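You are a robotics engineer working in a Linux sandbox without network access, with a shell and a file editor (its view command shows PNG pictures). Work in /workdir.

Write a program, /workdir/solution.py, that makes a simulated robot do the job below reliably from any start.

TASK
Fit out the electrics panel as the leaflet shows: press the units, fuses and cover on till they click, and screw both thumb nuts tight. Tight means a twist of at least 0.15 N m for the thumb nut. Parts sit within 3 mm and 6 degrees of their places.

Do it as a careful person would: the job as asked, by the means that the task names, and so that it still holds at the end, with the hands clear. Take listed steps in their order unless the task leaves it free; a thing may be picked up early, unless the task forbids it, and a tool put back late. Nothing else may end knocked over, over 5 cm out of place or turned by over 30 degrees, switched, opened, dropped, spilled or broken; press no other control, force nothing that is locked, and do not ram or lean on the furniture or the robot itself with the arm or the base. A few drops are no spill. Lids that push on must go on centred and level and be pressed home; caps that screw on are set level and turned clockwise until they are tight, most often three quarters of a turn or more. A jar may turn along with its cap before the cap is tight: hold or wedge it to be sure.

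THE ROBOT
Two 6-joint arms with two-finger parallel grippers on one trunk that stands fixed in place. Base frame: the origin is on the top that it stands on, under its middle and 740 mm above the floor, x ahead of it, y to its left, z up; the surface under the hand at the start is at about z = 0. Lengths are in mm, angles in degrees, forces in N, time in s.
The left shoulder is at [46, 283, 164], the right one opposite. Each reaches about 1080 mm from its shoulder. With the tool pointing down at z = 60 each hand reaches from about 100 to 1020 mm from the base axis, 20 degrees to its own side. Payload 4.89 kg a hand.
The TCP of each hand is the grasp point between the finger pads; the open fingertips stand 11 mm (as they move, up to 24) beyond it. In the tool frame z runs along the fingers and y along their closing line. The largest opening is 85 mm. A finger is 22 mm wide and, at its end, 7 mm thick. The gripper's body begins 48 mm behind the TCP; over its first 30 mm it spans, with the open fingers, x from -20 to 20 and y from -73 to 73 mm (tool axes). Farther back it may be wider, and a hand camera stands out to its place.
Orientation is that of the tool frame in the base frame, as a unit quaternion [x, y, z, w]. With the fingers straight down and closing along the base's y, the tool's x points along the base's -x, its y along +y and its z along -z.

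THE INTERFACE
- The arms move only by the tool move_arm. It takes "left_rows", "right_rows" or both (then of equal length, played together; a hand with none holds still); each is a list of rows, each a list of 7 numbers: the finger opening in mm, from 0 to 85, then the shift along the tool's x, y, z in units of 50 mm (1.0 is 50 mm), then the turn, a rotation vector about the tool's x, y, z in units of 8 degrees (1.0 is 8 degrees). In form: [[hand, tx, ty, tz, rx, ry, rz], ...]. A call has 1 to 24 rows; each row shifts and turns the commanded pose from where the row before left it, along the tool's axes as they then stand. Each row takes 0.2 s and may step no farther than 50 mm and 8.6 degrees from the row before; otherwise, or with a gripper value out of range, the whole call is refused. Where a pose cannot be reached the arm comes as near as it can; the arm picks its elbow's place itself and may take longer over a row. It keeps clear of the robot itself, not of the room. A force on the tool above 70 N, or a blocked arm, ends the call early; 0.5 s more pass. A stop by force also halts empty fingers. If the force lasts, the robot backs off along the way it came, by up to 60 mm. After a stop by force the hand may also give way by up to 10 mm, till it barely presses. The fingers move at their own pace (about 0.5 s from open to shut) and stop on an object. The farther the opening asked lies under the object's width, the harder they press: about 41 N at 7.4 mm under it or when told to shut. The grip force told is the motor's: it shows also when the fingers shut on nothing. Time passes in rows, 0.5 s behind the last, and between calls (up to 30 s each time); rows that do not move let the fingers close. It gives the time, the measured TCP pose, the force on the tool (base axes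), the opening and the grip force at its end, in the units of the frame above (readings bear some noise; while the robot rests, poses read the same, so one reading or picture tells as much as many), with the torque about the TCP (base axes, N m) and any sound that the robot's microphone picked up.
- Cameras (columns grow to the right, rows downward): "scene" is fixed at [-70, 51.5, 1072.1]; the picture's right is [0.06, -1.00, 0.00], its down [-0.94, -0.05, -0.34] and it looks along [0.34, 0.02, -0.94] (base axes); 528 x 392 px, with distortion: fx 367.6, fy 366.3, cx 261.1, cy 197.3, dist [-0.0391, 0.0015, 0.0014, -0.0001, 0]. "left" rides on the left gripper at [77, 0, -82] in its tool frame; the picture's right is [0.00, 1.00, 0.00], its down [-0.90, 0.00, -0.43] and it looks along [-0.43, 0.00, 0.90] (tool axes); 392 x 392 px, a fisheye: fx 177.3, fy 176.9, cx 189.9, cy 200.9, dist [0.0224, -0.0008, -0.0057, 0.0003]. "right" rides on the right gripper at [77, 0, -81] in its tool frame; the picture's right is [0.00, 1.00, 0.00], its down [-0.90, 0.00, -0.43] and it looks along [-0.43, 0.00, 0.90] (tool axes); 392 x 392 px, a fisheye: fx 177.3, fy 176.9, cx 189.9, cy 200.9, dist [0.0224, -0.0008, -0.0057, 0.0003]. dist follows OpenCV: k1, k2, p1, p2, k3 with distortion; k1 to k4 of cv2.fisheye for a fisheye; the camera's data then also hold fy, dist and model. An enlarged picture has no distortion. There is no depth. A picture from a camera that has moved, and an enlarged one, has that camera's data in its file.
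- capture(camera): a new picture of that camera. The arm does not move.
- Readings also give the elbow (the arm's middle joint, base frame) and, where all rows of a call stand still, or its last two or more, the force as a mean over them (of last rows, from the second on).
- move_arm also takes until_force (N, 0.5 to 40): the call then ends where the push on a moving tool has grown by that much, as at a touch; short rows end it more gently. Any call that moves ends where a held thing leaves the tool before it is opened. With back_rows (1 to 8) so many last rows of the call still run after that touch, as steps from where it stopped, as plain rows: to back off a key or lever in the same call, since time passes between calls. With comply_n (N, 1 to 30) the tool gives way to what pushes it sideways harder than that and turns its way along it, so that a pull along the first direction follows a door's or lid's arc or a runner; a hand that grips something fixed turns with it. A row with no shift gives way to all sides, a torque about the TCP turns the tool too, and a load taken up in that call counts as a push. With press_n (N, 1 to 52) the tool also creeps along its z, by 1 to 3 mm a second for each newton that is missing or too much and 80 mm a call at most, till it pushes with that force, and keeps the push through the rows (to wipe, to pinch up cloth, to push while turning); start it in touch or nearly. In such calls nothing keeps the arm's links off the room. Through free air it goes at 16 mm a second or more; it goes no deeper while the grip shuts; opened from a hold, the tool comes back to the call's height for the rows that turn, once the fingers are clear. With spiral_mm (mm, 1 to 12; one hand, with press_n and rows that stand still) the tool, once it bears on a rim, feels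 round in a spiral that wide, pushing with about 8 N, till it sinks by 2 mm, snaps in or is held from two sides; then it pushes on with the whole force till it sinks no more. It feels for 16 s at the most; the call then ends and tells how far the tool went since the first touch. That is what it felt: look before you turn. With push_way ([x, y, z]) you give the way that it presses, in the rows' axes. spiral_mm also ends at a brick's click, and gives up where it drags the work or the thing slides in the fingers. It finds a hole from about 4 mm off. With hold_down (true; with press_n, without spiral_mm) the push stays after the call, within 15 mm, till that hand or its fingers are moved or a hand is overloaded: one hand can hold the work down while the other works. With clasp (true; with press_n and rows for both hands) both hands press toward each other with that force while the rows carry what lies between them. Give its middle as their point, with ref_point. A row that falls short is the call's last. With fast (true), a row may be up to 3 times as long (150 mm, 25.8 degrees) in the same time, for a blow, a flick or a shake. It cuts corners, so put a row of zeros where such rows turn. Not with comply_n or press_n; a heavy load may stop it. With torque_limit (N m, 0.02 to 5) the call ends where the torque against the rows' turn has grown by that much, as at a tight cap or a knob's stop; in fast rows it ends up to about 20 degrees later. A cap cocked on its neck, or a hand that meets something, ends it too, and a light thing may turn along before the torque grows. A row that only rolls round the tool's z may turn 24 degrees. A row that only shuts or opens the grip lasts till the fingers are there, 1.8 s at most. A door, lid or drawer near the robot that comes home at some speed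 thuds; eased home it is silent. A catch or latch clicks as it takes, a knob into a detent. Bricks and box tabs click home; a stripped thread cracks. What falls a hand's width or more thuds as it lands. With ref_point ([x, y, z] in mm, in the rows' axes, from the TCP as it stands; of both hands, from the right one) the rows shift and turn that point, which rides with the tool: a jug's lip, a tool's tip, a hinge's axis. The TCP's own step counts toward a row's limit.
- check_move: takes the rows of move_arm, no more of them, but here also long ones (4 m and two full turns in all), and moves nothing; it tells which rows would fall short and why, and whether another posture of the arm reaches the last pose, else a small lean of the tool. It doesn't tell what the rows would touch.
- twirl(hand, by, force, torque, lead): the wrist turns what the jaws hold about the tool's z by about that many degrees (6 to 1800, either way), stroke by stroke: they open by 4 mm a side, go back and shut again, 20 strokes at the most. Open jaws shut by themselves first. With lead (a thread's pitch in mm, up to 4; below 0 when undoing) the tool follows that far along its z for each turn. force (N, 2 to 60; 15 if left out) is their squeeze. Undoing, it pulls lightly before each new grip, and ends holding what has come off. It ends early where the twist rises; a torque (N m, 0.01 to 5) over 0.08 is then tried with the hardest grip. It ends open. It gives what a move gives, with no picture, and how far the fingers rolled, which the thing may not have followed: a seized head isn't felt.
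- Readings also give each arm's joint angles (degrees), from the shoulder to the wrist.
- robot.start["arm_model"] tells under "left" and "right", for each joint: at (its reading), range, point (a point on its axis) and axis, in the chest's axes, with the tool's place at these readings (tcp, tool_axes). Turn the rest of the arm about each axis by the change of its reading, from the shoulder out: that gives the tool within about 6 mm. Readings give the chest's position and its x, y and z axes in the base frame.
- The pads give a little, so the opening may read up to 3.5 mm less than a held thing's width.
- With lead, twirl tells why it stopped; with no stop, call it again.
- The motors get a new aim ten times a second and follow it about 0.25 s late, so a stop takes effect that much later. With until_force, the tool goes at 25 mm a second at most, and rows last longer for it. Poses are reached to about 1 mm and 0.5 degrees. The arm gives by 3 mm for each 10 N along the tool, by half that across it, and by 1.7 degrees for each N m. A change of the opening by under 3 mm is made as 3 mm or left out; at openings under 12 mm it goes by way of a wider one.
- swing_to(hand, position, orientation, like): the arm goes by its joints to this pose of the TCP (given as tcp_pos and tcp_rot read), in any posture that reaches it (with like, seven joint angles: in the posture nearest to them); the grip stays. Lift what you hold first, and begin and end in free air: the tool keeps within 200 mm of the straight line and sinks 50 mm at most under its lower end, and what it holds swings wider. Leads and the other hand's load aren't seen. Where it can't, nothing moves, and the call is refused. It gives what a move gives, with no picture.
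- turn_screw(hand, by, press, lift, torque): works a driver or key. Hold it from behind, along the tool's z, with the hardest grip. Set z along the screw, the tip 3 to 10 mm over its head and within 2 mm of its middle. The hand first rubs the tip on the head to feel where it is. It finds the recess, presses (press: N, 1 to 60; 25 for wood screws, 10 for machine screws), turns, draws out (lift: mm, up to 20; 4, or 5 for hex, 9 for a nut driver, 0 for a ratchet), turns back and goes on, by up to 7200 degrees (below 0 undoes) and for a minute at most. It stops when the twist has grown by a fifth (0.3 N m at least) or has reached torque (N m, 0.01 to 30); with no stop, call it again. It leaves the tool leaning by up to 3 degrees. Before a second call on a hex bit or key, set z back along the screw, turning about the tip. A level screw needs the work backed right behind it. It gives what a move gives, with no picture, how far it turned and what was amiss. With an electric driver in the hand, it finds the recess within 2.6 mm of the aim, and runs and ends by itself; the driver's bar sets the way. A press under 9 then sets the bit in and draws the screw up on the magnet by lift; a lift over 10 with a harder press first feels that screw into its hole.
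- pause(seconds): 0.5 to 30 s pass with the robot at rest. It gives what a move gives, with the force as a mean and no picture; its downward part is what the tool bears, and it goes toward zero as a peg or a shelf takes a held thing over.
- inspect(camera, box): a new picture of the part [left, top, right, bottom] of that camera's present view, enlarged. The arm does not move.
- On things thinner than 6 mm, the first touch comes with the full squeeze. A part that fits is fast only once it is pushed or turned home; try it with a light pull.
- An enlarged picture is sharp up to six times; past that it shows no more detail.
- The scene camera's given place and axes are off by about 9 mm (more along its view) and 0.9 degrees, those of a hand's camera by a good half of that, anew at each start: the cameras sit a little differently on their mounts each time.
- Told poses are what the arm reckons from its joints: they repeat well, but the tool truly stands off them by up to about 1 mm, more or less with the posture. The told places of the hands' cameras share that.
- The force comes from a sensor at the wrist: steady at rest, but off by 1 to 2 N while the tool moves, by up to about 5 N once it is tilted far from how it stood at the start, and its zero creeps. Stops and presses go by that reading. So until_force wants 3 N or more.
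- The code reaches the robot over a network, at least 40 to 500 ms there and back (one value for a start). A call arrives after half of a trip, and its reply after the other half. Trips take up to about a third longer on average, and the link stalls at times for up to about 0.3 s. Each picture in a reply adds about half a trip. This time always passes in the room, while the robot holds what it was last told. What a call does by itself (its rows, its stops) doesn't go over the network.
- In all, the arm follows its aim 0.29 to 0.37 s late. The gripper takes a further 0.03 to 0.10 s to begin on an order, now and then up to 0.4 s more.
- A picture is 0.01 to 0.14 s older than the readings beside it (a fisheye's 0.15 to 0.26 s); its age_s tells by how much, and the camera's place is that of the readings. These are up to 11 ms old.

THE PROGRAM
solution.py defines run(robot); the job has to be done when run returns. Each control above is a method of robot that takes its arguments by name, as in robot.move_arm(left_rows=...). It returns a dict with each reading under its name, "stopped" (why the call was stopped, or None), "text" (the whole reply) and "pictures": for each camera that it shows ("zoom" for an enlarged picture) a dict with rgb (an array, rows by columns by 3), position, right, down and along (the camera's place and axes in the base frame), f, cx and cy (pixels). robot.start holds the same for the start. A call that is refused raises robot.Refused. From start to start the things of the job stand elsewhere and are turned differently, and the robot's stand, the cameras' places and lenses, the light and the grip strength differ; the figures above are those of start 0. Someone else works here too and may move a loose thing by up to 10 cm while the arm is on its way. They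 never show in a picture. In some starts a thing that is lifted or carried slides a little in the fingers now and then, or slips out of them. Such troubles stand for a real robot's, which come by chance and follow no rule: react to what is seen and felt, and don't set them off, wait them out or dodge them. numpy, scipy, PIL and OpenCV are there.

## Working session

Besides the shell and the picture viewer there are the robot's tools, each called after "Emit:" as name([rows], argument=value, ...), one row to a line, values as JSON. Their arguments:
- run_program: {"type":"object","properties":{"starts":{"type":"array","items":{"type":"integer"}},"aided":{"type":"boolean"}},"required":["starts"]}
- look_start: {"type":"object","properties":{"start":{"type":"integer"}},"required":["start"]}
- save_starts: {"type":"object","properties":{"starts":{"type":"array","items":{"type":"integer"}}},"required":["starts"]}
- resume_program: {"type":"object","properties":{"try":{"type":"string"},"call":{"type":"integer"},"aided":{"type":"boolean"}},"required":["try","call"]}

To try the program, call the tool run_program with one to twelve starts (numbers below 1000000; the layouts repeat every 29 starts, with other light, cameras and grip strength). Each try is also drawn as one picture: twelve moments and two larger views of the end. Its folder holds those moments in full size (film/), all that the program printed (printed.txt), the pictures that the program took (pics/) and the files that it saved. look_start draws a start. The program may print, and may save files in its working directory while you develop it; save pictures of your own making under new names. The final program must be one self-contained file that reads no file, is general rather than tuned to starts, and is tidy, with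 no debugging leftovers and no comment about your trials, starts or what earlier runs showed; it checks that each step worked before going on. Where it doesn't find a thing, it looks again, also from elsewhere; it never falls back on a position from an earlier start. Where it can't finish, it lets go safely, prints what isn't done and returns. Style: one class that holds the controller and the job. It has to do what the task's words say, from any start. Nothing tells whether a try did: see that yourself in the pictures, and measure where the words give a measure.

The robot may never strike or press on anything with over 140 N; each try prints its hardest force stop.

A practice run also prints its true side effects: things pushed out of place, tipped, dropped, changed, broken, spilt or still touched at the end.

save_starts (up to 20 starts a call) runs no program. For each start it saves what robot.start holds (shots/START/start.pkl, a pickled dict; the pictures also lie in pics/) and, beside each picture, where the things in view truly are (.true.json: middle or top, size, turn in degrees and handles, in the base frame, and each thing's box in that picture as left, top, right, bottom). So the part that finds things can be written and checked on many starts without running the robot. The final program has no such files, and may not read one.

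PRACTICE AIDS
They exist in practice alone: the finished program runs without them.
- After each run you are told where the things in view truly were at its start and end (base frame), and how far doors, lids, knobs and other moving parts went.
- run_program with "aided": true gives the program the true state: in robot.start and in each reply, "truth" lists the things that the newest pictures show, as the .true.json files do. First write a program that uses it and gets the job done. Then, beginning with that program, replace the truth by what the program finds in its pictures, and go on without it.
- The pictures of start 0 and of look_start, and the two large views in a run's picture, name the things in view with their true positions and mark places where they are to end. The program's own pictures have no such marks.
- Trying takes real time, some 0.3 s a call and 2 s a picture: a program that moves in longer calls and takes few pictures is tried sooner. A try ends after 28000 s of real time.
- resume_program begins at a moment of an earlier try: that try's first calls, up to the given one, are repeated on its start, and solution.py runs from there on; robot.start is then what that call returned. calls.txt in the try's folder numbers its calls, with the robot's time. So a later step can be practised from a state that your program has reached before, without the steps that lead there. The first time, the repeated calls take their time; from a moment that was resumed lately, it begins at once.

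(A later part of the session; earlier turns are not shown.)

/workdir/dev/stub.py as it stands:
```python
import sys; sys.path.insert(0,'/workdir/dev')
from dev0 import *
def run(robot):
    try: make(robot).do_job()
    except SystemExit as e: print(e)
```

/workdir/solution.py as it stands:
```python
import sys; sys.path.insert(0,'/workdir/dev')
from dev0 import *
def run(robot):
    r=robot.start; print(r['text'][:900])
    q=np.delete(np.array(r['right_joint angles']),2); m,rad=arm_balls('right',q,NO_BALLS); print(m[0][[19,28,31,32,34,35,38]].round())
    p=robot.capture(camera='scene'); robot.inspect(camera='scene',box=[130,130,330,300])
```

```bash
cd /workdir; cp dev/stub.py solution.py; wc dev/src/*.py; cat dev/src/a_geom.py
```

```text
   266   1557  12311 dev/src/a_geom.py
   112    847   5971 dev/src/b_edge.py
   167   1514   9455 dev/src/c_arm.py
   120   1068   8304 dev/src/d_things.py
   151   1173   8341 dev/src/e_regions.py
    82    624   4448 dev/src/f_grasp.py
   224   1217  11618 dev/src/m_move.py
   262   1963  16160 dev/src/n_look.py
   438   3235  27900 dev/src/o_hold.py
   171   1083   9177 dev/src/p_fit.py
    76    272   3049 dev/src/q_job.py
  2069  14553 116734 total
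import functools
import itertools
from types import SimpleNamespace as Record

import cv2
import numpy as np
from scipy.optimize import least_squares
from scipy.sparse.csgraph import dijkstra
from scipy.spatial.transform import Rotation

# ----------------------------------------------------------------------------
# Poses. Lengths are in mm, angles in degrees, poses are 4 x 4 matrices.
# ----------------------------------------------------------------------------

X, Y, Z = np.eye(3)


def unit(v):
    v = np.asarray(v, float)
    return v / np.maximum(np.linalg.norm(v, axis=-1, keepdims=True), 1e-9)


def pose(position=(0, 0, 0), rotation=np.eye(3)):
    T = np.eye(4)
    T[:3, :3], T[:3, 3] = rotation, position
    return T


def turn(vector):
    """The rotation matrix of a rotation vector."""
    return Rotation.from_rotvec(np.radians(vector)).as_matrix()


def turn_of(R):
    """The rotation vector of a rotation matrix."""
    return np.degrees(Rotation.from_matrix(R[..., :3, :3]).as_rotvec())


def angle_between(a, b):
    return np.degrees(np.arccos(np.clip(np.sum(unit(a) * unit(b), -1), -1, 1)))


def frame(position, z, x):
    """The pose with this z axis whose x axis is nearest to the given one."""
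    z = unit(z)
    y = unit(np.cross(z, x))
    return pose(position, np.column_stack([np.cross(y, z), y, z]))


def inverse(T):
    return pose(-T[:3, :3].T @ T[:3, 3], T[:3, :3].T)


def apply(T, points):
    return np.asarray(points, float) @ T[:3, :3].T + T[:3, 3]


def moved(T, shift):
    """T shifted along the axes that it is given in."""
    return pose(T[:3, 3] + shift, T[:3, :3])


def nudged(T, step):
    """T shifted by step[:3] and turned about its own origin by step[3:]."""
    return pose(T[:3, 3] + step[:3], turn(step[3:]) @ T[:3, :3])


def difference(A, B):
    """The step that takes B to A."""
    return np.r_[A[:3, 3] - B[:3, 3], turn_of(A[:3, :3] @ B[:3, :3].T)]


def between(A, B, share):
    return nudged(A, difference(B, A) * share)


def backed(T, distance):
    """The tool's pose that far back along its fingers."""
    return moved(T, -distance * T[:3, 2])


def pointing_down(position, yaw=0.0):
    return pose(position, turn(Z * yaw) @ np.diag([-1.0, 1.0, -1.0]))


# ----------------------------------------------------------------------------
# Shapes. Everything is made of convex solids and of flat marks on them.
# ----------------------------------------------------------------------------


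COLOURS = ("dark", "light", "blue", "red", "orange", "yellow", "green", "mat", "wood")
DIRECTIONS = np.array([[np.sqrt(1 - z * z) * np.cos(2.4 * i), np.sqrt(1 - z * z) * np.sin(2.4 * i), z]
                       for i, z in enumerate(np.linspace(-0.99, 0.99, 100))])


def outline(sides):
    if sides == 4:
        return np.array([[1.0, 1], [-1, 1], [-1, -1], [1, -1]])
    angles = np.arange(sides) * 2 * np.pi / sides
    return np.column_stack([np.cos(angles), np.sin(angles)])


def solid(colour, rings, at=(0, 0), sides=4, rounding=0.0, chamfer=0.0):
    """A convex solid through level rings (z, size along x, size along y), bottom to top."""
    low, high = rings[0][0] + rounding, rings[-1][0] - rounding
    levels = [at + outline(sides) * (np.array(size) / 2 - rounding) for _, *size in rings]
    if chamfer:
        levels = [np.array([p[k] + chamfer * unit(p[(k + way) % sides] - p[k]) for k in range(sides) for way in (-1, 1)])
                  for p in levels]
    corners = np.array([np.insert(level, 2, np.clip(ring[0], low, high), axis=1) for level, ring in zip(levels, rings)])
    walls = unit(np.cross(np.roll(corners, -1, 1)[:-1] - corners[:-1], corners[1:] - corners[:-1]))
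    normals = np.vstack([walls.reshape(-1, 3), -Z, Z])
    offsets = (corners.reshape(-1, 3) @ normals.T).max(0) + rounding
    return Record(colour=colour, corners=corners, walls=walls, rounding=rounding, normals=normals, offsets=offsets)


def box(colour, size, z, at=(0, 0), rounding=0.0):
    return solid(colour, [(z[0], *size), (z[1], *size)], at, 4, rounding)


def drum(colour, diameter, z, at=(0, 0), rounding=0.0, sides=20):
    return solid(colour, [(z[0], diameter, diameter), (z[1], diameter, diameter)], at, sides, rounding)


def mark(size, z, at=(0, 0), sides=4, facing=1, colour=None):
    """A label or the rim of a hole on a level face."""
    return Record(corners=np.c_[at + outline(sides) * np.array(size) / 2, np.full(sides, z)],
                  normal=Z * facing, colour=colour)


def placed(solids, T):
    """The solids as they stand at T."""
    R = T[:3, :3]
    return [Record(colour=s.colour, corners=apply(T, s.corners), walls=s.walls @ R.T, rounding=s.rounding,
                   normals=s.normals @ R.T, offsets=s.offsets + s.normals @ R.T @ T[:3, 3]) for s in solids]


def gaps(points, solids):
    """How far each point is at least from the nearest solid; below 0 inside one."""
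    if not solids:
        return np.full(points.shape[:-1], np.inf)
    firsts = np.cumsum([0] + [len(s.offsets) for s in solids[:-1]])
    heights = points @ np.vstack([s.normals for s in solids]).T - np.concatenate([s.offsets for s in solids])
    return np.maximum.reduceat(heights, firsts, axis=-1).min(-1)


def separation(solids, poses, others):
    """For each pose of the solids: how far they are at least from the others."""
    def beyond(faces, T, bodies):
        planes = np.float32(np.vstack([s.normals for s in faces]) @ T[:, :3].transpose(2, 1, 0))
        planes[3] -= np.concatenate([s.offsets for s in faces])[:, None]
        rise = np.array([np.tensordot(np.float32(s.corners.reshape(-1, 3)), planes[:3], 1).min(0) - s.rounding for s in bodies])
        cuts = np.cumsum([len(s.offsets) for s in faces[:-1]], dtype=int)
        return np.array([some.max(1) for some in np.split(rise + planes[3], cuts, axis=1)])

    if not others or not len(poses):
        return np.full(len(poses), np.inf)
    return np.concatenate([np.maximum(beyond(others, T, solids), beyond(solids, np.linalg.inv(T), others).swapaxes(0, 1)).min((0, 1))
                           for T in np.array_split(poses, len(poses) // 100 + 1)])


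def heights(points, solids):
    """How high the level tops of the solids are under the points; the table's is 0."""
    result = np.zeros(points.shape[:-1])
    for s in solids:
        top = s.corners[..., 2].max() + s.rounding
        if top > 0 and s.normals[:, 2].max() > 0.99:
            upright = np.abs(s.normals[:, 2]) < 0.5
            over = (points[..., :2] @ s.normals[upright, :2].T < s.offsets[upright] - 0.7).all(-1)
            result = np.maximum(result, over * top)
    return result


def hidden(points, eye, solids, margin=-0.3):
    """Which points the solids, grown by the margin, hide from the eye."""
    result = np.zeros(len(points), bool)
    rays = eye - points
    for s in solids:
        rate = rays @ s.normals.T
        rate = np.where(np.abs(rate) < 1e-9, 1e-9, rate)
        cross = (s.offsets + margin - 0.35 * s.rounding - points @ s.normals.T) / rate
        enter = np.where(rate < 0, cross, 0).max(1)
        result |= np.maximum(enter, 0) < np.where(rate > 0, cross, 1).min(1).clip(None, 1)
    return result


def edges_of(solids, marks, step):
    """Points along all edges, with the way of the edge and the normals of the faces that meet there."""
    lines = []
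    for s in solids:
        rings, sides = s.corners.shape[:2]
        faces = np.concatenate([np.tile(s.normals[-2], (1, sides, 1)), s.walls, np.tile(s.normals[-1], (1, sides, 1))])
        for r, k in itertools.product(range(rings), range(sides)):
            start = s.corners[r, k]
            lines.append((start, s.corners[r, (k + 1) % sides], faces[r, k], faces[r + 1, k], s.rounding))
            if r + 1 < rings:
                lines.append((start, s.corners[r + 1, k], s.walls[r, k - 1], s.walls[r, k], s.rounding))
    for m in marks:
        lines += [(a, b, m.normal, m.normal, 0.0) for a, b in zip(m.corners, np.roll(m.corners, -1, 0))]
    rows = []
    for a, b, n1, n2, rounding in lines:
        count = max(1, int(np.linalg.norm(b - a) / step + 0.37))
        rows += [(a + (b - a) * (i + 0.5) / count, (b - a) / count, n1, n2, rounding) for i in range(count)]
    points, pieces, n1, n2, rounding = (np.array(column) for column in zip(*rows))
    bend = np.sum(n1 * n2, 1)
    return Record(points=points, ways=unit(pieces), lengths=np.linalg.norm(pieces, axis=1), n1=n1, n2=n2, rounding=rounding,
                  flat=bend > 0.9999, smooth=(bend > 0.9) & (bend <= 0.9999))


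def edge_trust(edges, rays):
    """How much each edge counts when seen along the rays (0 if it does not show), and whether it is an outline."""
    d1, d2 = np.sum(edges.n1 * rays, -1), np.sum(edges.n2 * rays, -1)
    rim = (d1 > 0) != (d2 > 0)
    crease = (~edges.smooth & (np.minimum(d1, d2) > 0.15)) * 0.5 / (1 + edges.rounding) ** 2
    return np.where(edges.flat, d1 > 0.25, np.maximum(rim, crease)), rim


def sketch_of(solids, marks, step):
    """Edge points with the length that each stands for, seen from each of the DIRECTIONS."""
    e = edges_of(solids, marks, step)
    points = e.points + e.rounding[:, None] * unit(e.n1 + e.n2)
    lengths = np.array([edge_trust(e, way)[0] * ~hidden(points, 1000 * way, solids) * np.linalg.norm(np.cross(e.ways, way), axis=1)
                        for way in DIRECTIONS]) * e.lengths
    used = lengths.any(0)
    return Record(points=np.float32(points[used]), ways=np.float32(e.ways[used]), lengths=np.float32(lengths[:, used]),
                  usual=lengths.sum(1).mean())


def skin_of(solids, marks, step):
    """Patches all over the outside, with their areas and colours and the directions that each can be seen from."""
    rows = []
    for s in solids:
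        ends = [np.broadcast_to(ring.mean(0), ring.shape) for ring in s.corners[[0, -1]]]
        rings, sides = np.array([ends[0], *s.corners, ends[1]]), s.corners.shape[1]
        faces = [np.tile(s.normals[-2], (sides, 1)), *s.walls, np.tile(s.normals[-1], (sides, 1))]
        for r, k in itertools.product(range(len(faces)), range(sides)):
            a, b, c, d = rings[r, k - 1], rings[r, k], rings[r + 1, k - 1], rings[r + 1, k]
            up = int(np.linalg.norm(c + d - a - b) / 2 / step) + 1
            for share in (np.arange(up) + 0.5) / up:
                left, right = a + (c - a) * share, b + (d - b) * share
                across = int(np.linalg.norm(right - left) / step) + 1
                area = np.linalg.norm(np.cross(right - left, c + d - a - b)) / (2 * up * across)
                rows += [(left + (right - left) * (i + 0.5) / across + s.rounding * faces[r][k - 1], faces[r][k - 1],
                          area * (1 + s.rounding / 10), COLOURS.index(s.colour)) for i in range(across)]
    points, normals, areas, colours = (np.array(column) for column in zip(*rows))
    for m in marks:
        inside = np.all(np.abs(points - m.corners.mean(0)) < np.ptp(m.corners, axis=0) / 2 + 0.1 * Z, axis=1)
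        colours[inside] = COLOURS.index(m.colour)
    outside = gaps(points + 0.2 * normals, solids) > 0.1
    points, normals, areas, colours = points[outside], normals[outside], areas[outside], colours[outside]
    seen = [~hidden(points + 0.2 * normals, 1000 * way, solids, 0.0) for way in DIRECTIONS]
    return Record(points=points.astype(np.float32), facing=(normals * areas[:, None]).astype(np.float32),
                  colours=colours, seen=np.array(seen, np.float32))


def shape(solids, marks=(), step=2.5, patch=None, centred=False):
    """Solids and marks with their edges and, given a patch size, their skin. A centred one is lowered by half its height."""
    if centred:
        lowering = pose(-Z * max(s.corners[..., 2].max() + s.rounding for s in solids) / 2)
        solids = placed(solids, lowering)
        marks = [Record(**{**vars(m), "corners": apply(lowering, m.corners)}) for m in marks]
    edges = edges_of(solids, marks, step)
    hull = np.vstack([s.corners.reshape(-1, 3) + s.rounding * way for s in solids for way in (*np.eye(3), *-np.eye(3))])
    return Record(solids=list(solids), edges=edges, skin=patch and skin_of(solids, marks, patch),
                  sketch=patch and sketch_of(solids, marks, patch),
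                  hull=np.unique(hull.round(2), axis=0), size=np.ptp(hull, axis=0))
```

```bash
cd /workdir; cat dev/src/b_edge.py dev/src/c_arm.py
```

```text
# ----------------------------------------------------------------------------
# Fitting shapes to the edges in pictures. A view is an enlarged picture with
# its camera's pose, its lens and the solids that may hide something in it.
# ----------------------------------------------------------------------------


def project(view, points):
    v = (points - view.camera[:3, 3]) @ view.camera[:3, :3]
    return view.centre + view.f * v[..., :2] / np.maximum(v[..., 2:], 1.0)


def sample(image, uv):
    """The image at the pixel positions uv (rows x columns x 2)."""
    return cv2.remap(image, uv.astype(np.float32), None, cv2.INTER_LINEAR, borderMode=cv2.BORDER_REPLICATE)


def in_picture(view, uv, border=4):
    return np.all((uv > border) & (uv < np.array(view.rgb.shape[1::-1]) - 1 - border), -1)


def tone(view, blur):
    """The picture, blurred, on a scale that evens out edges in bright and in dark places."""
    if blur not in view.tones:
        view.tones[blur] = np.log(cv2.GaussianBlur(view.rgb.astype(np.float32), (0, 0), blur) + 25)
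    return view.tones[blur]


def visible_edges(model, T, view):
    """The edge points of the model at T that the view shows, and how their pixels move with them."""
    e, eye = model.edges, apply(inverse(T), view.camera[:3, 3])
    rays = unit(eye - e.points)
    trust, rim = edge_trust(e, rays)
    keep = np.flatnonzero(trust)
    rim, middle = rim[keep], unit(e.n1[keep] + e.n2[keep])
    across = unit(np.cross(e.ways[keep], rays[keep]))
    across *= np.where(np.sum(across * middle, 1) < 0, -1.0, 1.0)[:, None]
    points = e.points[keep] + e.rounding[keep, None] * np.where(rim[:, None], across, middle)
    world = apply(T, points)
    uv = project(view, world)
    seen = in_picture(view, uv) & ~hidden(points, eye, model.solids)
    seen[seen] = ~hidden(world[seen], view.camera[:3, 3], view.screens, 0.5)
    keep, rim, world, uv, across = keep[seen], rim[seen], world[seen], uv[seen], across[seen] @ T[:3, :3].T
    along = unit(project(view, world + 0.1 * e.ways[keep] @ T[:3, :3].T) - uv)
    normal = along[:, ::-1] * [1, -1]
    normal *= np.where(np.sum(normal * (project(view, world + 0.1 * across) - uv), 1) < 0, -1.0, 1.0)[:, None]
    depth = (world - view.camera[:3, 3]) @ view.camera[:3, 2]
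    slope = np.c_[normal, -np.sum(normal * (uv - view.centre), 1) / view.f] @ view.camera[:3, :3].T
    return Record(index=keep, rim=rim, world=world, uv=uv, along=along, normal=normal, slope=slope,
                  scale=view.f / depth, trust=trust[keep])


def match_edges(model, T, view, reach):
    """Adds to the visible edges how far (mm) the picture's nearest edge lies from each, and how clear it is."""
    m = visible_edges(model, T, view)
    m.offset = m.clear = np.zeros(len(m.uv))
    if not len(m.uv):
        return m
    half = 12
    pitch = max(0.6, reach * np.median(m.scale) / half)
    blur = 0.8 if pitch < 1.1 else 1.4 if pitch < 2.2 else 2.4
    steps = np.arange(-half - 2, half + 3) * pitch
    line = m.uv[:, None] + steps[:, None] * m.normal[:, None]
    lanes = [sample(tone(view, blur), line + side * 2 * blur * m.along[:, None]) for side in (-1, 0, 1)]
    profile = sum(lanes) / 3
    rise = np.linalg.norm(profile[:, 2:] - profile[:, :-2], axis=2) / (2 * pitch)
    drift = np.linalg.norm(lanes[2] - lanes[0], axis=2)[:, 1:-1] / (4 * blur)
    strength = np.maximum(rise - drift, 0) * blur
    clear = strength ** 2 / (strength ** 2 + 0.025 ** 2)
    peak = (rise[:, 1:-1] >= rise[:, :-2]) & (rise[:, 1:-1] >= rise[:, 2:])
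    near = np.exp(-2 * (steps[2:-2] / (reach * m.scale[:, None])) ** 2)
    merit = peak * near * clear[:, 1:-1] * strength[:, 1:-1] ** 0.3
    best, rows = merit.argmax(1), np.arange(len(m.uv))
    a, b, c = (rise[rows, best + i] for i in range(3))
    fraction = np.clip(0.5 * (a - c) / np.minimum(a - 2 * b + c, -1e-9), -0.5, 0.5)
    m.offset = (steps[best + 2] + fraction * pitch) / m.scale
    m.clear = clear[rows, best + 1] * (merit[rows, best] > 0)
    return m


def edge_rows(m, centre):
    """How the matched offsets change with a step (shift, and turn about the centre) of the model."""
    return np.c_[m.slope, np.radians(np.cross(m.world - centre, m.slope))]


def edge_weights(m, residual, width):
    return m.trust * m.clear / (1 + (residual / width) ** 2) ** 2


def fit_edges(model, T, views, reaches, play=0.4, slack=(10,) * 6, axes=np.eye(3), guess=None):
    """Moves the model from T, or from a better guess, onto the edges in the views. Each view may be off by about the play (mm).

    The slack tells how far T may be off, in shifts along and turns about the axes.
    Returns the pose and the share of its outline that the views bear out.
    """
    start, T, shifts = T, T if guess is None else guess, np.zeros((len(views), 3))
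    axes = np.kron(np.eye(2), axes)
    hold = np.diag(np.r_[np.zeros(6), np.full(shifts.size, 1 / play ** 2)])
    hold[:6, :6] = axes @ np.diag(1 / np.square(slack)) @ axes.T
    for reach in reaches:
        matches = [match_edges(model, moved(T, shift), view, reach) for view, shift in zip(views, shifts)]
        m = Record(**{key: np.concatenate([vars(one)[key] for one in matches])
                      for key in ("offset", "clear", "trust", "rim")})
        rows = np.vstack([np.c_[edge_rows(one, T[:3, 3]), np.kron(which, one.slope)]
                          for one, which in zip(matches, np.eye(len(views)))])
        strain, step = np.r_[difference(T, start), shifts.ravel()], np.zeros(len(hold))
        for width in (reach / 1.5, reach / 2.5, reach / 3.5):
            weighted = rows.T * edge_weights(m, m.offset - rows @ step, width) * 3 / reach ** 2
            step = np.linalg.solve(weighted @ rows + hold, weighted @ m.offset - hold @ strain)
        T, shifts = nudged(T, step[:6]), shifts + step[6:].reshape(-1, 3)
    borne = m.clear / (1 + ((m.offset - rows @ step) / (0.4 * reach)) ** 2)
    return T, np.sum(borne * m.trust) / (np.sum(m.trust) + 3)


# ----------------------------------------------------------------------------
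# The robot's build. The right arm is the mirror image of the left one.
# ----------------------------------------------------------------------------

HANDS = ("left", "right")
OTHER = {"left": "right", "right": "left"}
SIDE = {"left": 1.0, "right": -1.0}
ARM_BASE = np.array([60.0, 420.0, 163.9])
UPPER_ARM, FOREARM, WRIST_ASIDE, WRIST_AHEAD, HAND_LENGTH = 425.0, 392.0, 134.0, 100.0, 242.0
JOINT_RANGE = np.array([[-166, 166], [-90, 108], [14, 160], [-62, 269], [12, 166], [-171, 171]], float)
JOINT_SWING = np.array([12.0, 12.0, 8.0, 5.0, 4.0, 3.0])  # mm that a degree of each joint moves the hand
FIXED_BALLS, TRUNK_BALLS, WRIST_BALLS = 7, 16, 32  # where base and shoulder end, the upper arm ends, the wrist begins
LEAST_REACH = 120.0  # with the wrist nearer to the base's axis the arm may flip over
TRAVEL_HEIGHT = 135.0  # clears any loose thing, wherever it may have been moved
NO_BALLS = np.zeros((0, 4))
RESTING = np.array([-32.0, -15.0, 105.0, 90.0, 90.0, 0.0])
STOWED = np.array([122.0, -15.0, 50.0, 35.0, 90.0, 60.0])
ROOM = [box("mat", (3000, 3000), (-50, 0)), box("light", (3000, 100), (0, 2000), (0, 800)),
        box("light", (100, 3000), (0, 2000), (830, 0))]
UNSEEN = [box("dark", (800, 1400), (0, 160), (600, 0)), box("dark", (500, 1000), (0, 275), (750, 0))]
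STAND = ([drum("dark", 112, (0, 60), sides=12), drum("dark", 90, (60, 85), sides=12),
          box("dark", (224, 56), (82, 105), (-38, 0)), box("dark", (170, 140), (780, 950), (-120, 0))]
         + placed([drum("dark", 40, (0, 760), sides=8)], frame((8, 0, 100), (-0.28, 0, 1), X))
         + [solid("dark", rings, ARM_BASE[:2] * [1, s], 16) for s in (1, -1)
            for rings in ([(0, 154, 154), (20, 154, 154), (60, 124, 124)], [(0, 124, 124), (235, 124, 124)])])
GUARDED = [solid("dark", [(z, 2 * r, 2 * r) for z, r in rings], ARM_BASE[:2] * [1, s], 32) for s in (1, -1)
           for rings in ([(0, 86), (25, 96), (55, 102), (85, 98), (120, 86)], [(0, 84), (235, 84)])]  # barred to the hands


def arm_links(hand, joints):
    """For rows of joint angles: the tool's poses, and the arm's links as (start, end, radius, number of balls)."""
    q1, q2, q3, q4, q5, q6 = np.radians(np.atleast_2d(joints)).T[..., None]
    s = SIDE[hand]
    base = ARM_BASE * [1, s, 1] + 0 * q1
    out, aside = np.cos(q1) * X - s * np.sin(q1) * Y, -np.sin(q1) * X - s * np.cos(q1) * Y
    elbow = base + UPPER_ARM * (np.sin(q2) * out + np.cos(q2) * Z)
    wrist1 = elbow + FOREARM * (np.sin(q2 + q3) * out + np.cos(q2 + q3) * Z)
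    pitch = q2 + q3 - q4
    ahead, up = np.cos(pitch) * out - np.sin(pitch) * Z, np.sin(pitch) * out + np.cos(pitch) * Z
    wrist2 = wrist1 + WRIST_ASIDE * aside
    wrist3 = wrist2 + WRIST_AHEAD * ahead
    z = np.cos(q5) * aside - np.sin(q5) * up
    x = s * np.sin(q6) * np.cross(z, ahead) - np.cos(q6) * ahead
    tools = np.tile(np.eye(4), (len(z), 1, 1))
    tools[:, :3] = np.stack([x, np.cross(z, x), z, wrist3 + HAND_LENGTH * z], -1)
    links = [(base - 150 * Z, base + 15 * Z, 68, 4), (base + 70 * aside, base + 150 * aside, 66, 3),
             (base + 138 * aside, elbow + 138 * aside, 52, 9), (elbow, elbow + 150 * aside, 66, 4),
             (elbow, wrist1, 47, 9), (wrist1 - 15 * aside, wrist1 + 70 * aside, 46, 3),
             (wrist2 - 20 * ahead, wrist2 + 50 * ahead, 46, 3), (wrist3 - 20 * z, wrist3 + 100 * z, 46, 4)]
    return tools, links


def wrist_reach(joints):
    _, q2, q3, q4, _, _ = np.radians(joints).T
    return UPPER_ARM * np.sin(q2) + FOREARM * np.sin(q2 + q3) + WRIST_AHEAD * np.cos(q2 + q3 - q4)


def solve_arm(hand, T):
    """The joint angles that put the tool at T, elbow up; None if there are none within their ranges."""
    mirror = np.array([1, SIDE[hand], 1])
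    x, z = T[:3, 0] * mirror, T[:3, 2] * mirror
    wrist3 = T[:3, 3] * mirror - HAND_LENGTH * z - ARM_BASE
    radius = np.hypot(*wrist3[:2])
    if radius < np.hypot(WRIST_ASIDE, LEAST_REACH):
        return None
    bearing = np.arctan2(wrist3[1], wrist3[0]) + np.arcsin(WRIST_ASIDE / radius)
    out, aside = np.array([np.cos(bearing), np.sin(bearing), 0]), np.array([np.sin(bearing), -np.cos(bearing), 0])
    q5 = np.arccos(np.clip(z @ aside, -0.9999, 0.9999))
    up = (np.cos(q5) * aside - z) / np.sin(q5)
    pitch = np.arctan2(up @ out, up[2])
    ahead = np.cos(pitch) * out - np.sin(pitch) * Z
    wrist1 = wrist3 - WRIST_AHEAD * ahead
    u, v = wrist1 @ out, wrist1[2]
    bend = (u * u + v * v - UPPER_ARM ** 2 - FOREARM ** 2) / (2 * UPPER_ARM * FOREARM)
    if abs(bend) > 1:
        return None
    q3 = np.arccos(bend)
    q2 = np.arctan2(u, v) - np.arctan2(FOREARM * np.sin(q3), UPPER_ARM + FOREARM * bend)
    q6 = np.arctan2(x @ np.cross(z, ahead), -x @ ahead)
    middle = JOINT_RANGE.mean(1)
    q = (np.degrees([-bearing, q2, q3, q2 + q3 - pitch, q5, q6]) - middle + 180) % 360 - 180 + middle
    return q if np.all((q >= JOINT_RANGE[:, 0]) & (q <= JOINT_RANGE[:, 1])) else None


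def tip_reach(opening):
    """How far the fingertips stand beyond the TCP; they move on an arc."""
    return np.sqrt(57.15 ** 2 - (opening / 2 - 4.93) ** 2) - 32.75


def beam(start, end, width, thickness, pieces):
    """A link of the gripper between two points (y, z) of the tool frame, in pieces for closer tests."""
    a, b = np.r_[0, start], np.r_[0, end]
    cuts = np.linspace(-thickness / 2, np.linalg.norm(b - a) + thickness / 2, pieces + 1)
    return placed([box("dark", (width, thickness), z) for z in zip(cuts, cuts[1:])], frame(a, b - a, X))


@functools.cache
def gripper(opening):
    """The solids of a hand in its tool frame: two pads, their carriers, the links, and four for body and camera."""
    inner, tip = opening / 2, tip_reach(opening)
    pivot = np.array([inner + 7.5, tip - 44.5])
    swing = np.radians(46) * (1 - opening / 85)
    knuckle = np.array([30.6 + 32 * np.cos(swing - 0.13), -84 + 32 * np.sin(swing - 0.13)])
    solids = [box("light", (22, 7.4), (tip - 37.5, tip), (0, s * (inner + 3.7))) for s in (1, -1)]
    solids += [box("dark", (16, 8), (tip - 40, tip - 7), (0, s * (inner + 10.5))) for s in (1, -1)]
    for s in (1, -1):
        heel = (pivot + [18, -6.5]) * [s, 1]
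        solids += (beam(pivot * [s, 1], heel, 28, 12, 1) + beam((13.2 * s, -78), pivot * [s, 1], 39, 12, 2)
                   + beam(heel, knuckle * [s, 1], 28, 13, 3))
    return solids + [solid("dark", [(-100, 75, 85), (-63, 36, 62)]), drum("dark", 84, (-200, -100), sides=12),
                     box("dark", (18, 35), (-128, -82), (-45, 0)), box("dark", (66, 30), (-122, -80), (68, 0))]


@functools.cache
def fingers(opening, width):
    """The solids of a hand whose pads fill the room that they sweep in shutting to the width."""
    span, tip = (opening - width) / 2 + 7.4, tip_reach(width)
    return [box("light", (22, span), (tip - 37.5, tip), (0, s * (width + span) / 2)) for s in (1, -1)] + gripper(opening)[2:]


def pad_shape(opening):
    """The two pads as they look: a light plate under dark rubber, rounded at the tip."""
    inner, tip = opening / 2 + 0.1, tip_reach(opening)
    return shape([solid(colour, [(tip - back, width, b - a) for back, width in ((37.5, 22), (4.7, 22), (1.4, 19.2), (0, 12.6))],
                        (0, s * (inner + (a + b) / 2)))
                  for s in (1, -1) for colour, a, b in (("dark", 0, 1.45), ("light", 1.45, 6.6))], step=1)


def hand_balls(opening):
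    """Balls (x, y, z, radius) that wrap a hand."""
    inner, tip = opening / 2, tip_reach(opening)
    fingers = [(0, s * y, z, r) for s in (1, -1)
               for y, z, r in [(inner + 6, tip - 10, 16), (inner + 15, tip - 40, 24), (inner / 2 + 30, -70, 28)]]
    return np.array(fingers + [(0, 0, -100, 48), (-45, 0, -98, 34), (82, 0, -98, 30), (50, 0, -115, 25)])


def arm_balls(hand, joints, extra):
    """For rows of joint angles: the middles and the radii of balls that wrap the arm and the extra ones on its tool."""
    tools, links = arm_links(hand, joints)
    middles = [np.linspace(start, end, count, axis=1) for start, end, _, count in links]
    middles.append(extra[:, :3] @ tools[:, :3, :3].transpose(0, 2, 1) + tools[:, None, :3, 3])
    return np.concatenate(middles, 1), np.concatenate([np.full(count, r) for *_, r, count in links] + [extra[:, 3]])


def shaded(points, eye, middles, radii):
    """Which points the balls hide from the eye."""
    rays = points - eye
    shares = np.clip(rays @ (middles - eye).T / np.sum(rays ** 2, 1)[:, None], 0, 1)
    return (np.linalg.norm(eye + shares[..., None] * rays[:, None] - middles, axis=2) < radii).any(1)


def camera_pose(picture):
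    return frame(picture["position"], picture["along"], picture["right"])


def fisheye_window(lens, ray, radius):
    """The part of a fisheye's picture that shows a ball at the end of the ray, kept to what can be enlarged."""
    angle, half = np.arctan2(np.hypot(*ray[:2]), ray[2]), max(0.09, np.arctan(radius / np.linalg.norm(ray)))
    middle = unit(ray[:2]) * angle * (1 + sum(k * angle ** (2 * i + 2) for i, k in enumerate(lens["dist"])))
    for _ in range(60):
        corner = np.abs(middle) + half
        if corner.max() > 1.03 or np.tan(min(np.hypot(*corner), 1.5)) * unit(corner).max() > 2.05:
            middle = middle * 0.97
    corners = (middle + [[-half], [half]]) * lens["f"] + [lens["cx"], lens["cy"]]
    return corners.clip(0, len(lens["rgb"])).round().astype(int).ravel().tolist()
```

```bash
cd /workdir; cat dev/src/d_things.py
```

```text
# ----------------------------------------------------------------------------
# The things of the job. The panel's frame lies on the table under its middle,
# x toward the leaflet. A part's frame has z up and x across as it is fitted.
# ----------------------------------------------------------------------------

BOARD_TOP, PANEL_TOP, SOCKET_TOP, BLOCK_TOP, TRAY_TOP, STUD_TOP = 12.0, 32.0, 44.0, 46.0, 54.0, 140.0
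SOCKETS = {"ignition unit": ((58, -85), (14.2, 30.2)), "regulator": ((4, -85), (16.2, 20.2)),
           "flasher": ((-52, -105), (11.2, 16.2)), "relay": ((-52, -40), (20.2, 20.2))}
SLOTS = {"red": (-48, 108), "blue": (-48, 84), "yellow": (-48, 60), "green": (-48, 36)}
BLOCK, TRAY = (-48, 72), (50, 55)
HOLDERS = {"ignition unit": (75, -225), "regulator": (75, -320), "flasher": (-20, -320), "relay": (-20, -225)}
BAR_REST, HOLDER_TOP = (-15, 262), 22.0
STUDS = [(50, 126), (50, -16)]
PLUG_LENGTH, BLADE_LENGTH = 9.0, 7.0
RUN_DOWN = 1560.0  # takes a nut from the thread's start to just over the bar; one that bears alone would tip the bar up
TIGHT = 0.25  # N m

PANEL = shape(
    [box("light", np.add(hole, 10.2), (PANEL_TOP, SOCKET_TOP), at) for at, hole in SOCKETS.values()]
    + [box("light", (28, 98.2), (37.5, BLOCK_TOP), BLOCK), box("light", (38, 108), (PANEL_TOP, 37.5), BLOCK),
       box("dark", (54.2, 121.2), (PANEL_TOP, TRAY_TOP), TRAY)]
    + [drum("light", 6.2, (PANEL_TOP + 12, STUD_TOP), at, sides=16) for at in STUDS],
    [mark(hole, SOCKET_TOP, at, colour="dark") for at, hole in SOCKETS.values()]
    + [mark((47.8, 114.8), TRAY_TOP, TRAY, colour="dark")]
    + [mark((14.8, 2.2), BLOCK_TOP, at, colour="dark") for at in SLOTS.values()]
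    + [mark((11.5, 17.5), PANEL_TOP, (-76, at[1]), colour=colour) for colour, at in SLOTS.items()]
    + [mark((9.6, 9.6), 33.7, (x, y), 12, colour="light") for x in (80, -80) for y in (130, -130)], patch=4)
BOARD = ([box("red", (190, 290), (BOARD_TOP, PANEL_TOP - 1)), box("dark", (182, 282), (BOARD_TOP, PANEL_TOP)), box("wood", (310, 740), (0, BOARD_TOP), (-20, 0)),
          box("wood", (32, 160), (BOARD_TOP, 20), (-140, 262))]
         + [box(colour, (13, 19), (BOARD_TOP, PANEL_TOP + 0.1), (-76, at[1])) for colour, at in SLOTS.items()]
         + [box("wood", (40, 8), (BOARD_TOP, HOLDER_TOP), np.add(BAR_REST, (0, y))) for y in (40, -40)]
         + [box("wood", np.add(SOCKETS[name][1], 14), (BOARD_TOP, HOLDER_TOP), at) for name, at in HOLDERS.items()])
PLATE = shape([box("dark", (178, 278), (PANEL_TOP - 1, PANEL_TOP))], patch=14)
LEAFLET = [solid("light", [(0, 384, 420), (263, 2, 420)], (191, 0))]
LEAFLET_FOOT = shape(placed([box("light", (14, 420), (-3, 0), (7, 0))], pose(Z * 2, turn(Y * -54))), patch=12)
BASKET = shape([solid("orange", [(0, 280, 210), (85, 300, 230)], chamfer=11), box("blue", (190, 150), (0, 120))], patch=16)


def plug(name):
    size = np.subtract(SOCKETS[name][1], 0.2)
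    return solid("dark", [(0, *(size - 2)), (2, *size), (PLUG_LENGTH + 0.5, *size)])


def fuse(colour):
    return ([box(colour, (19, 4.7), (BLADE_LENGTH, 17.5)), box(colour, (18.8, 6), (17, 19.3))]
            + [box("light", (5.4, 0.6), (0, BLADE_LENGTH + 0.5), (x, 0)) for x in (4.6, -4.6)])


SHAPES = {
    "ignition unit": shape([box("blue", (24.2, 62.1), (9, 51), rounding=3.2), plug("ignition unit")],
                           [mark((17, 55), 51, colour="dark")], 2.5, 5, True),
    "regulator": shape([box("light", (26, 46), (9, 33)), plug("regulator")]
                       + [box("light", (26, 2.2), (32.5, 43), (0, 6.25 * (i - 3.5))) for i in range(8)], (), 2.5, 5.3, True),
    "flasher": shape([solid("orange", [(14, 30, 30), (40, 30, 30), (43, 25.8, 25.8)], sides=20),
                      drum("dark", 29.9, (9, 14)), plug("flasher")], (), 2.3, 5, True),
    "relay": shape([box("dark", (28, 28), (9, 37), rounding=2), plug("relay")], (), 2, 3.5, True),
    **{colour + " fuse": shape(fuse(colour), [mark((1.6, 1.6), 19.3, (x, 0), colour="light") for x in (5.5, -5.5)], 1.2, 2.2, True) for colour in SLOTS},
    "cover": shape([box("dark", (35, 105), (0, 25.7))], [mark((28.6, 98.6), 0, facing=-1, colour="dark")], 3.5, 6, True),
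    "battery": shape([box("light", (46, 113), (0, 72.9)), box("blue", (46, 113), (72, 85), rounding=1),
                      box("red", (10, 13), (84, 91), (-16.5, 47)), box("dark", (10, 13), (84, 91), (-16.5, -47))],
                     (), 4, 9, True),
    "clamp bar": shape([box("light", (18.2, 164), (0, 8))],
                       [mark((6.5, 6.5), z, (0, y), 12, way, "dark") for y in (71, -71) for z, way in ((8, 1), (0, -1))], 4, 5, True),
    "thumb nut": shape([drum("dark", 23, (4, 14), sides=16), drum("dark", 13.5, (0, 4.5), sides=16)],
                       [mark((6.6, 6.6), z, sides=12, facing=way, colour="dark") for z, way in ((14, 1), (0, -1))], 1.7, 3.5, True),
}


def new_parts():
    """The parts in the leaflet's order. Each has the spot of the panel that its underside goes to, the heights at
    which it enters and sits, in how many turned positions it fits, and the pairs of faces that it can be held by."""
    def part(name, spot, mouth, height, turns, *holds):
        model = SHAPES[name]
        middles = np.linspace(-1, 1, int(model.size.max() / np.sort(model.size)[1] + 0.8) + 2)[1:-1]
        long = np.eye(3)[model.size.argmax()] * model.size.max() / 2
        balls = middles[:, None] * long * 1.3
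        radius = np.linalg.norm(model.hull[:, None] - balls, axis=2).min(1).max()
        homes = {**{key: (*at, HOLDER_TOP - PLUG_LENGTH) for key, at in HOLDERS.items()}, "clamp bar": (*BAR_REST, HOLDER_TOP)}
        home = pose(homes[name] + Z * model.size[2] / 2) if name in homes else None
        return Record(name=name, shape=model, home=home, radius=np.linalg.norm(model.hull, axis=1).max(), holds=holds,
                      balls=np.c_[balls, np.full(len(balls), radius)], pose=None, hand=None, in_hand=None, entered=False, fitted=False, tight=False,
                      examined=False, last_at=None, misses=[], picks=0, passes=0, snags=0, clicks=name not in ("battery", "clamp bar", "thumb nut"),
                      seat=pose((*spot, height + model.size[2] / 2)), depth=mouth - height,
                      turns=[pose(rotation=turn(Z * a)) for a in range(0, 360, 360 // turns)])

    def hold(bearing, width, breadth, low, high):
        return Record(axis=turn(Z * bearing) @ X, width=width, least=width, breadth=breadth, low=low, high=high, deepest=np.inf)

    plugged, spots = (SOCKET_TOP, SOCKET_TOP - PLUG_LENGTH), {name: spot for name, (spot, _) in SOCKETS.items()}
    return [part("ignition unit", spots["ignition unit"], *plugged, 2, hold(0, 24, 56, 12, 49), hold(90, 62, 18, 12, 49)),
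            part("regulator", spots["regulator"], *plugged, 2, hold(0, 26, 46, 9, 43), hold(90, 46, 26, 9, 43)),
            part("flasher", spots["flasher"], *plugged, 2, hold(0, 30, 0, 9, 40)),
            part("relay", spots["relay"], *plugged, 4, hold(0, 28, 24, 11, 35), hold(90, 28, 24, 11, 35)),
            *[part(colour + " fuse", spot, BLOCK_TOP, BLOCK_TOP - BLADE_LENGTH, 2, hold(90, 6, 19, 7, 19.3), hold(0, 19, 4.7, 7, 19.3))
              for colour, spot in SLOTS.items()],
            part("cover", BLOCK, BLOCK_TOP, 37.5, 2, hold(0, 35, 105, 0, 25.5)),
            part("battery", TRAY, TRAY_TOP, PANEL_TOP, 1, hold(0, 46, 113, 0, 85)),
            part("clamp bar", TRAY, STUD_TOP, PANEL_TOP + 85, 2, hold(0, 18, 164, 0, 8)),
            *[part("thumb nut", spot, STUD_TOP, PANEL_TOP + 93, 12, hold(0, 23, 0, 4, 14)) for spot in STUDS]]


def misses_at(part, point):
    """How often the part was looked for in vain at the point."""
    return sum(np.linalg.norm(point - miss) < part.radius + 5 for miss in part.misses)


def distinct(part, poses):
    """Leaves out the poses that are much like an earlier one."""
    kept, turns = [], np.array(part.turns)
    for T in poses:
        if all(np.linalg.norm(turn_of(inverse(other) @ T @ turns), axis=1).min() > 14 for other in kept):
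            kept.append(T)
    return kept


PANEL_SPOTS = [(0, -80, 40), (-10, 72, 40)]
STATIONS = [("left", (450, 100)), ("left", (450, 330)), ("left", (320, 260)), ("right", (450, -170)),
            ("right", (450, -400)), ("right", (320, -330)), ("right", (200, -100)), ("right", (210, 170))]
```

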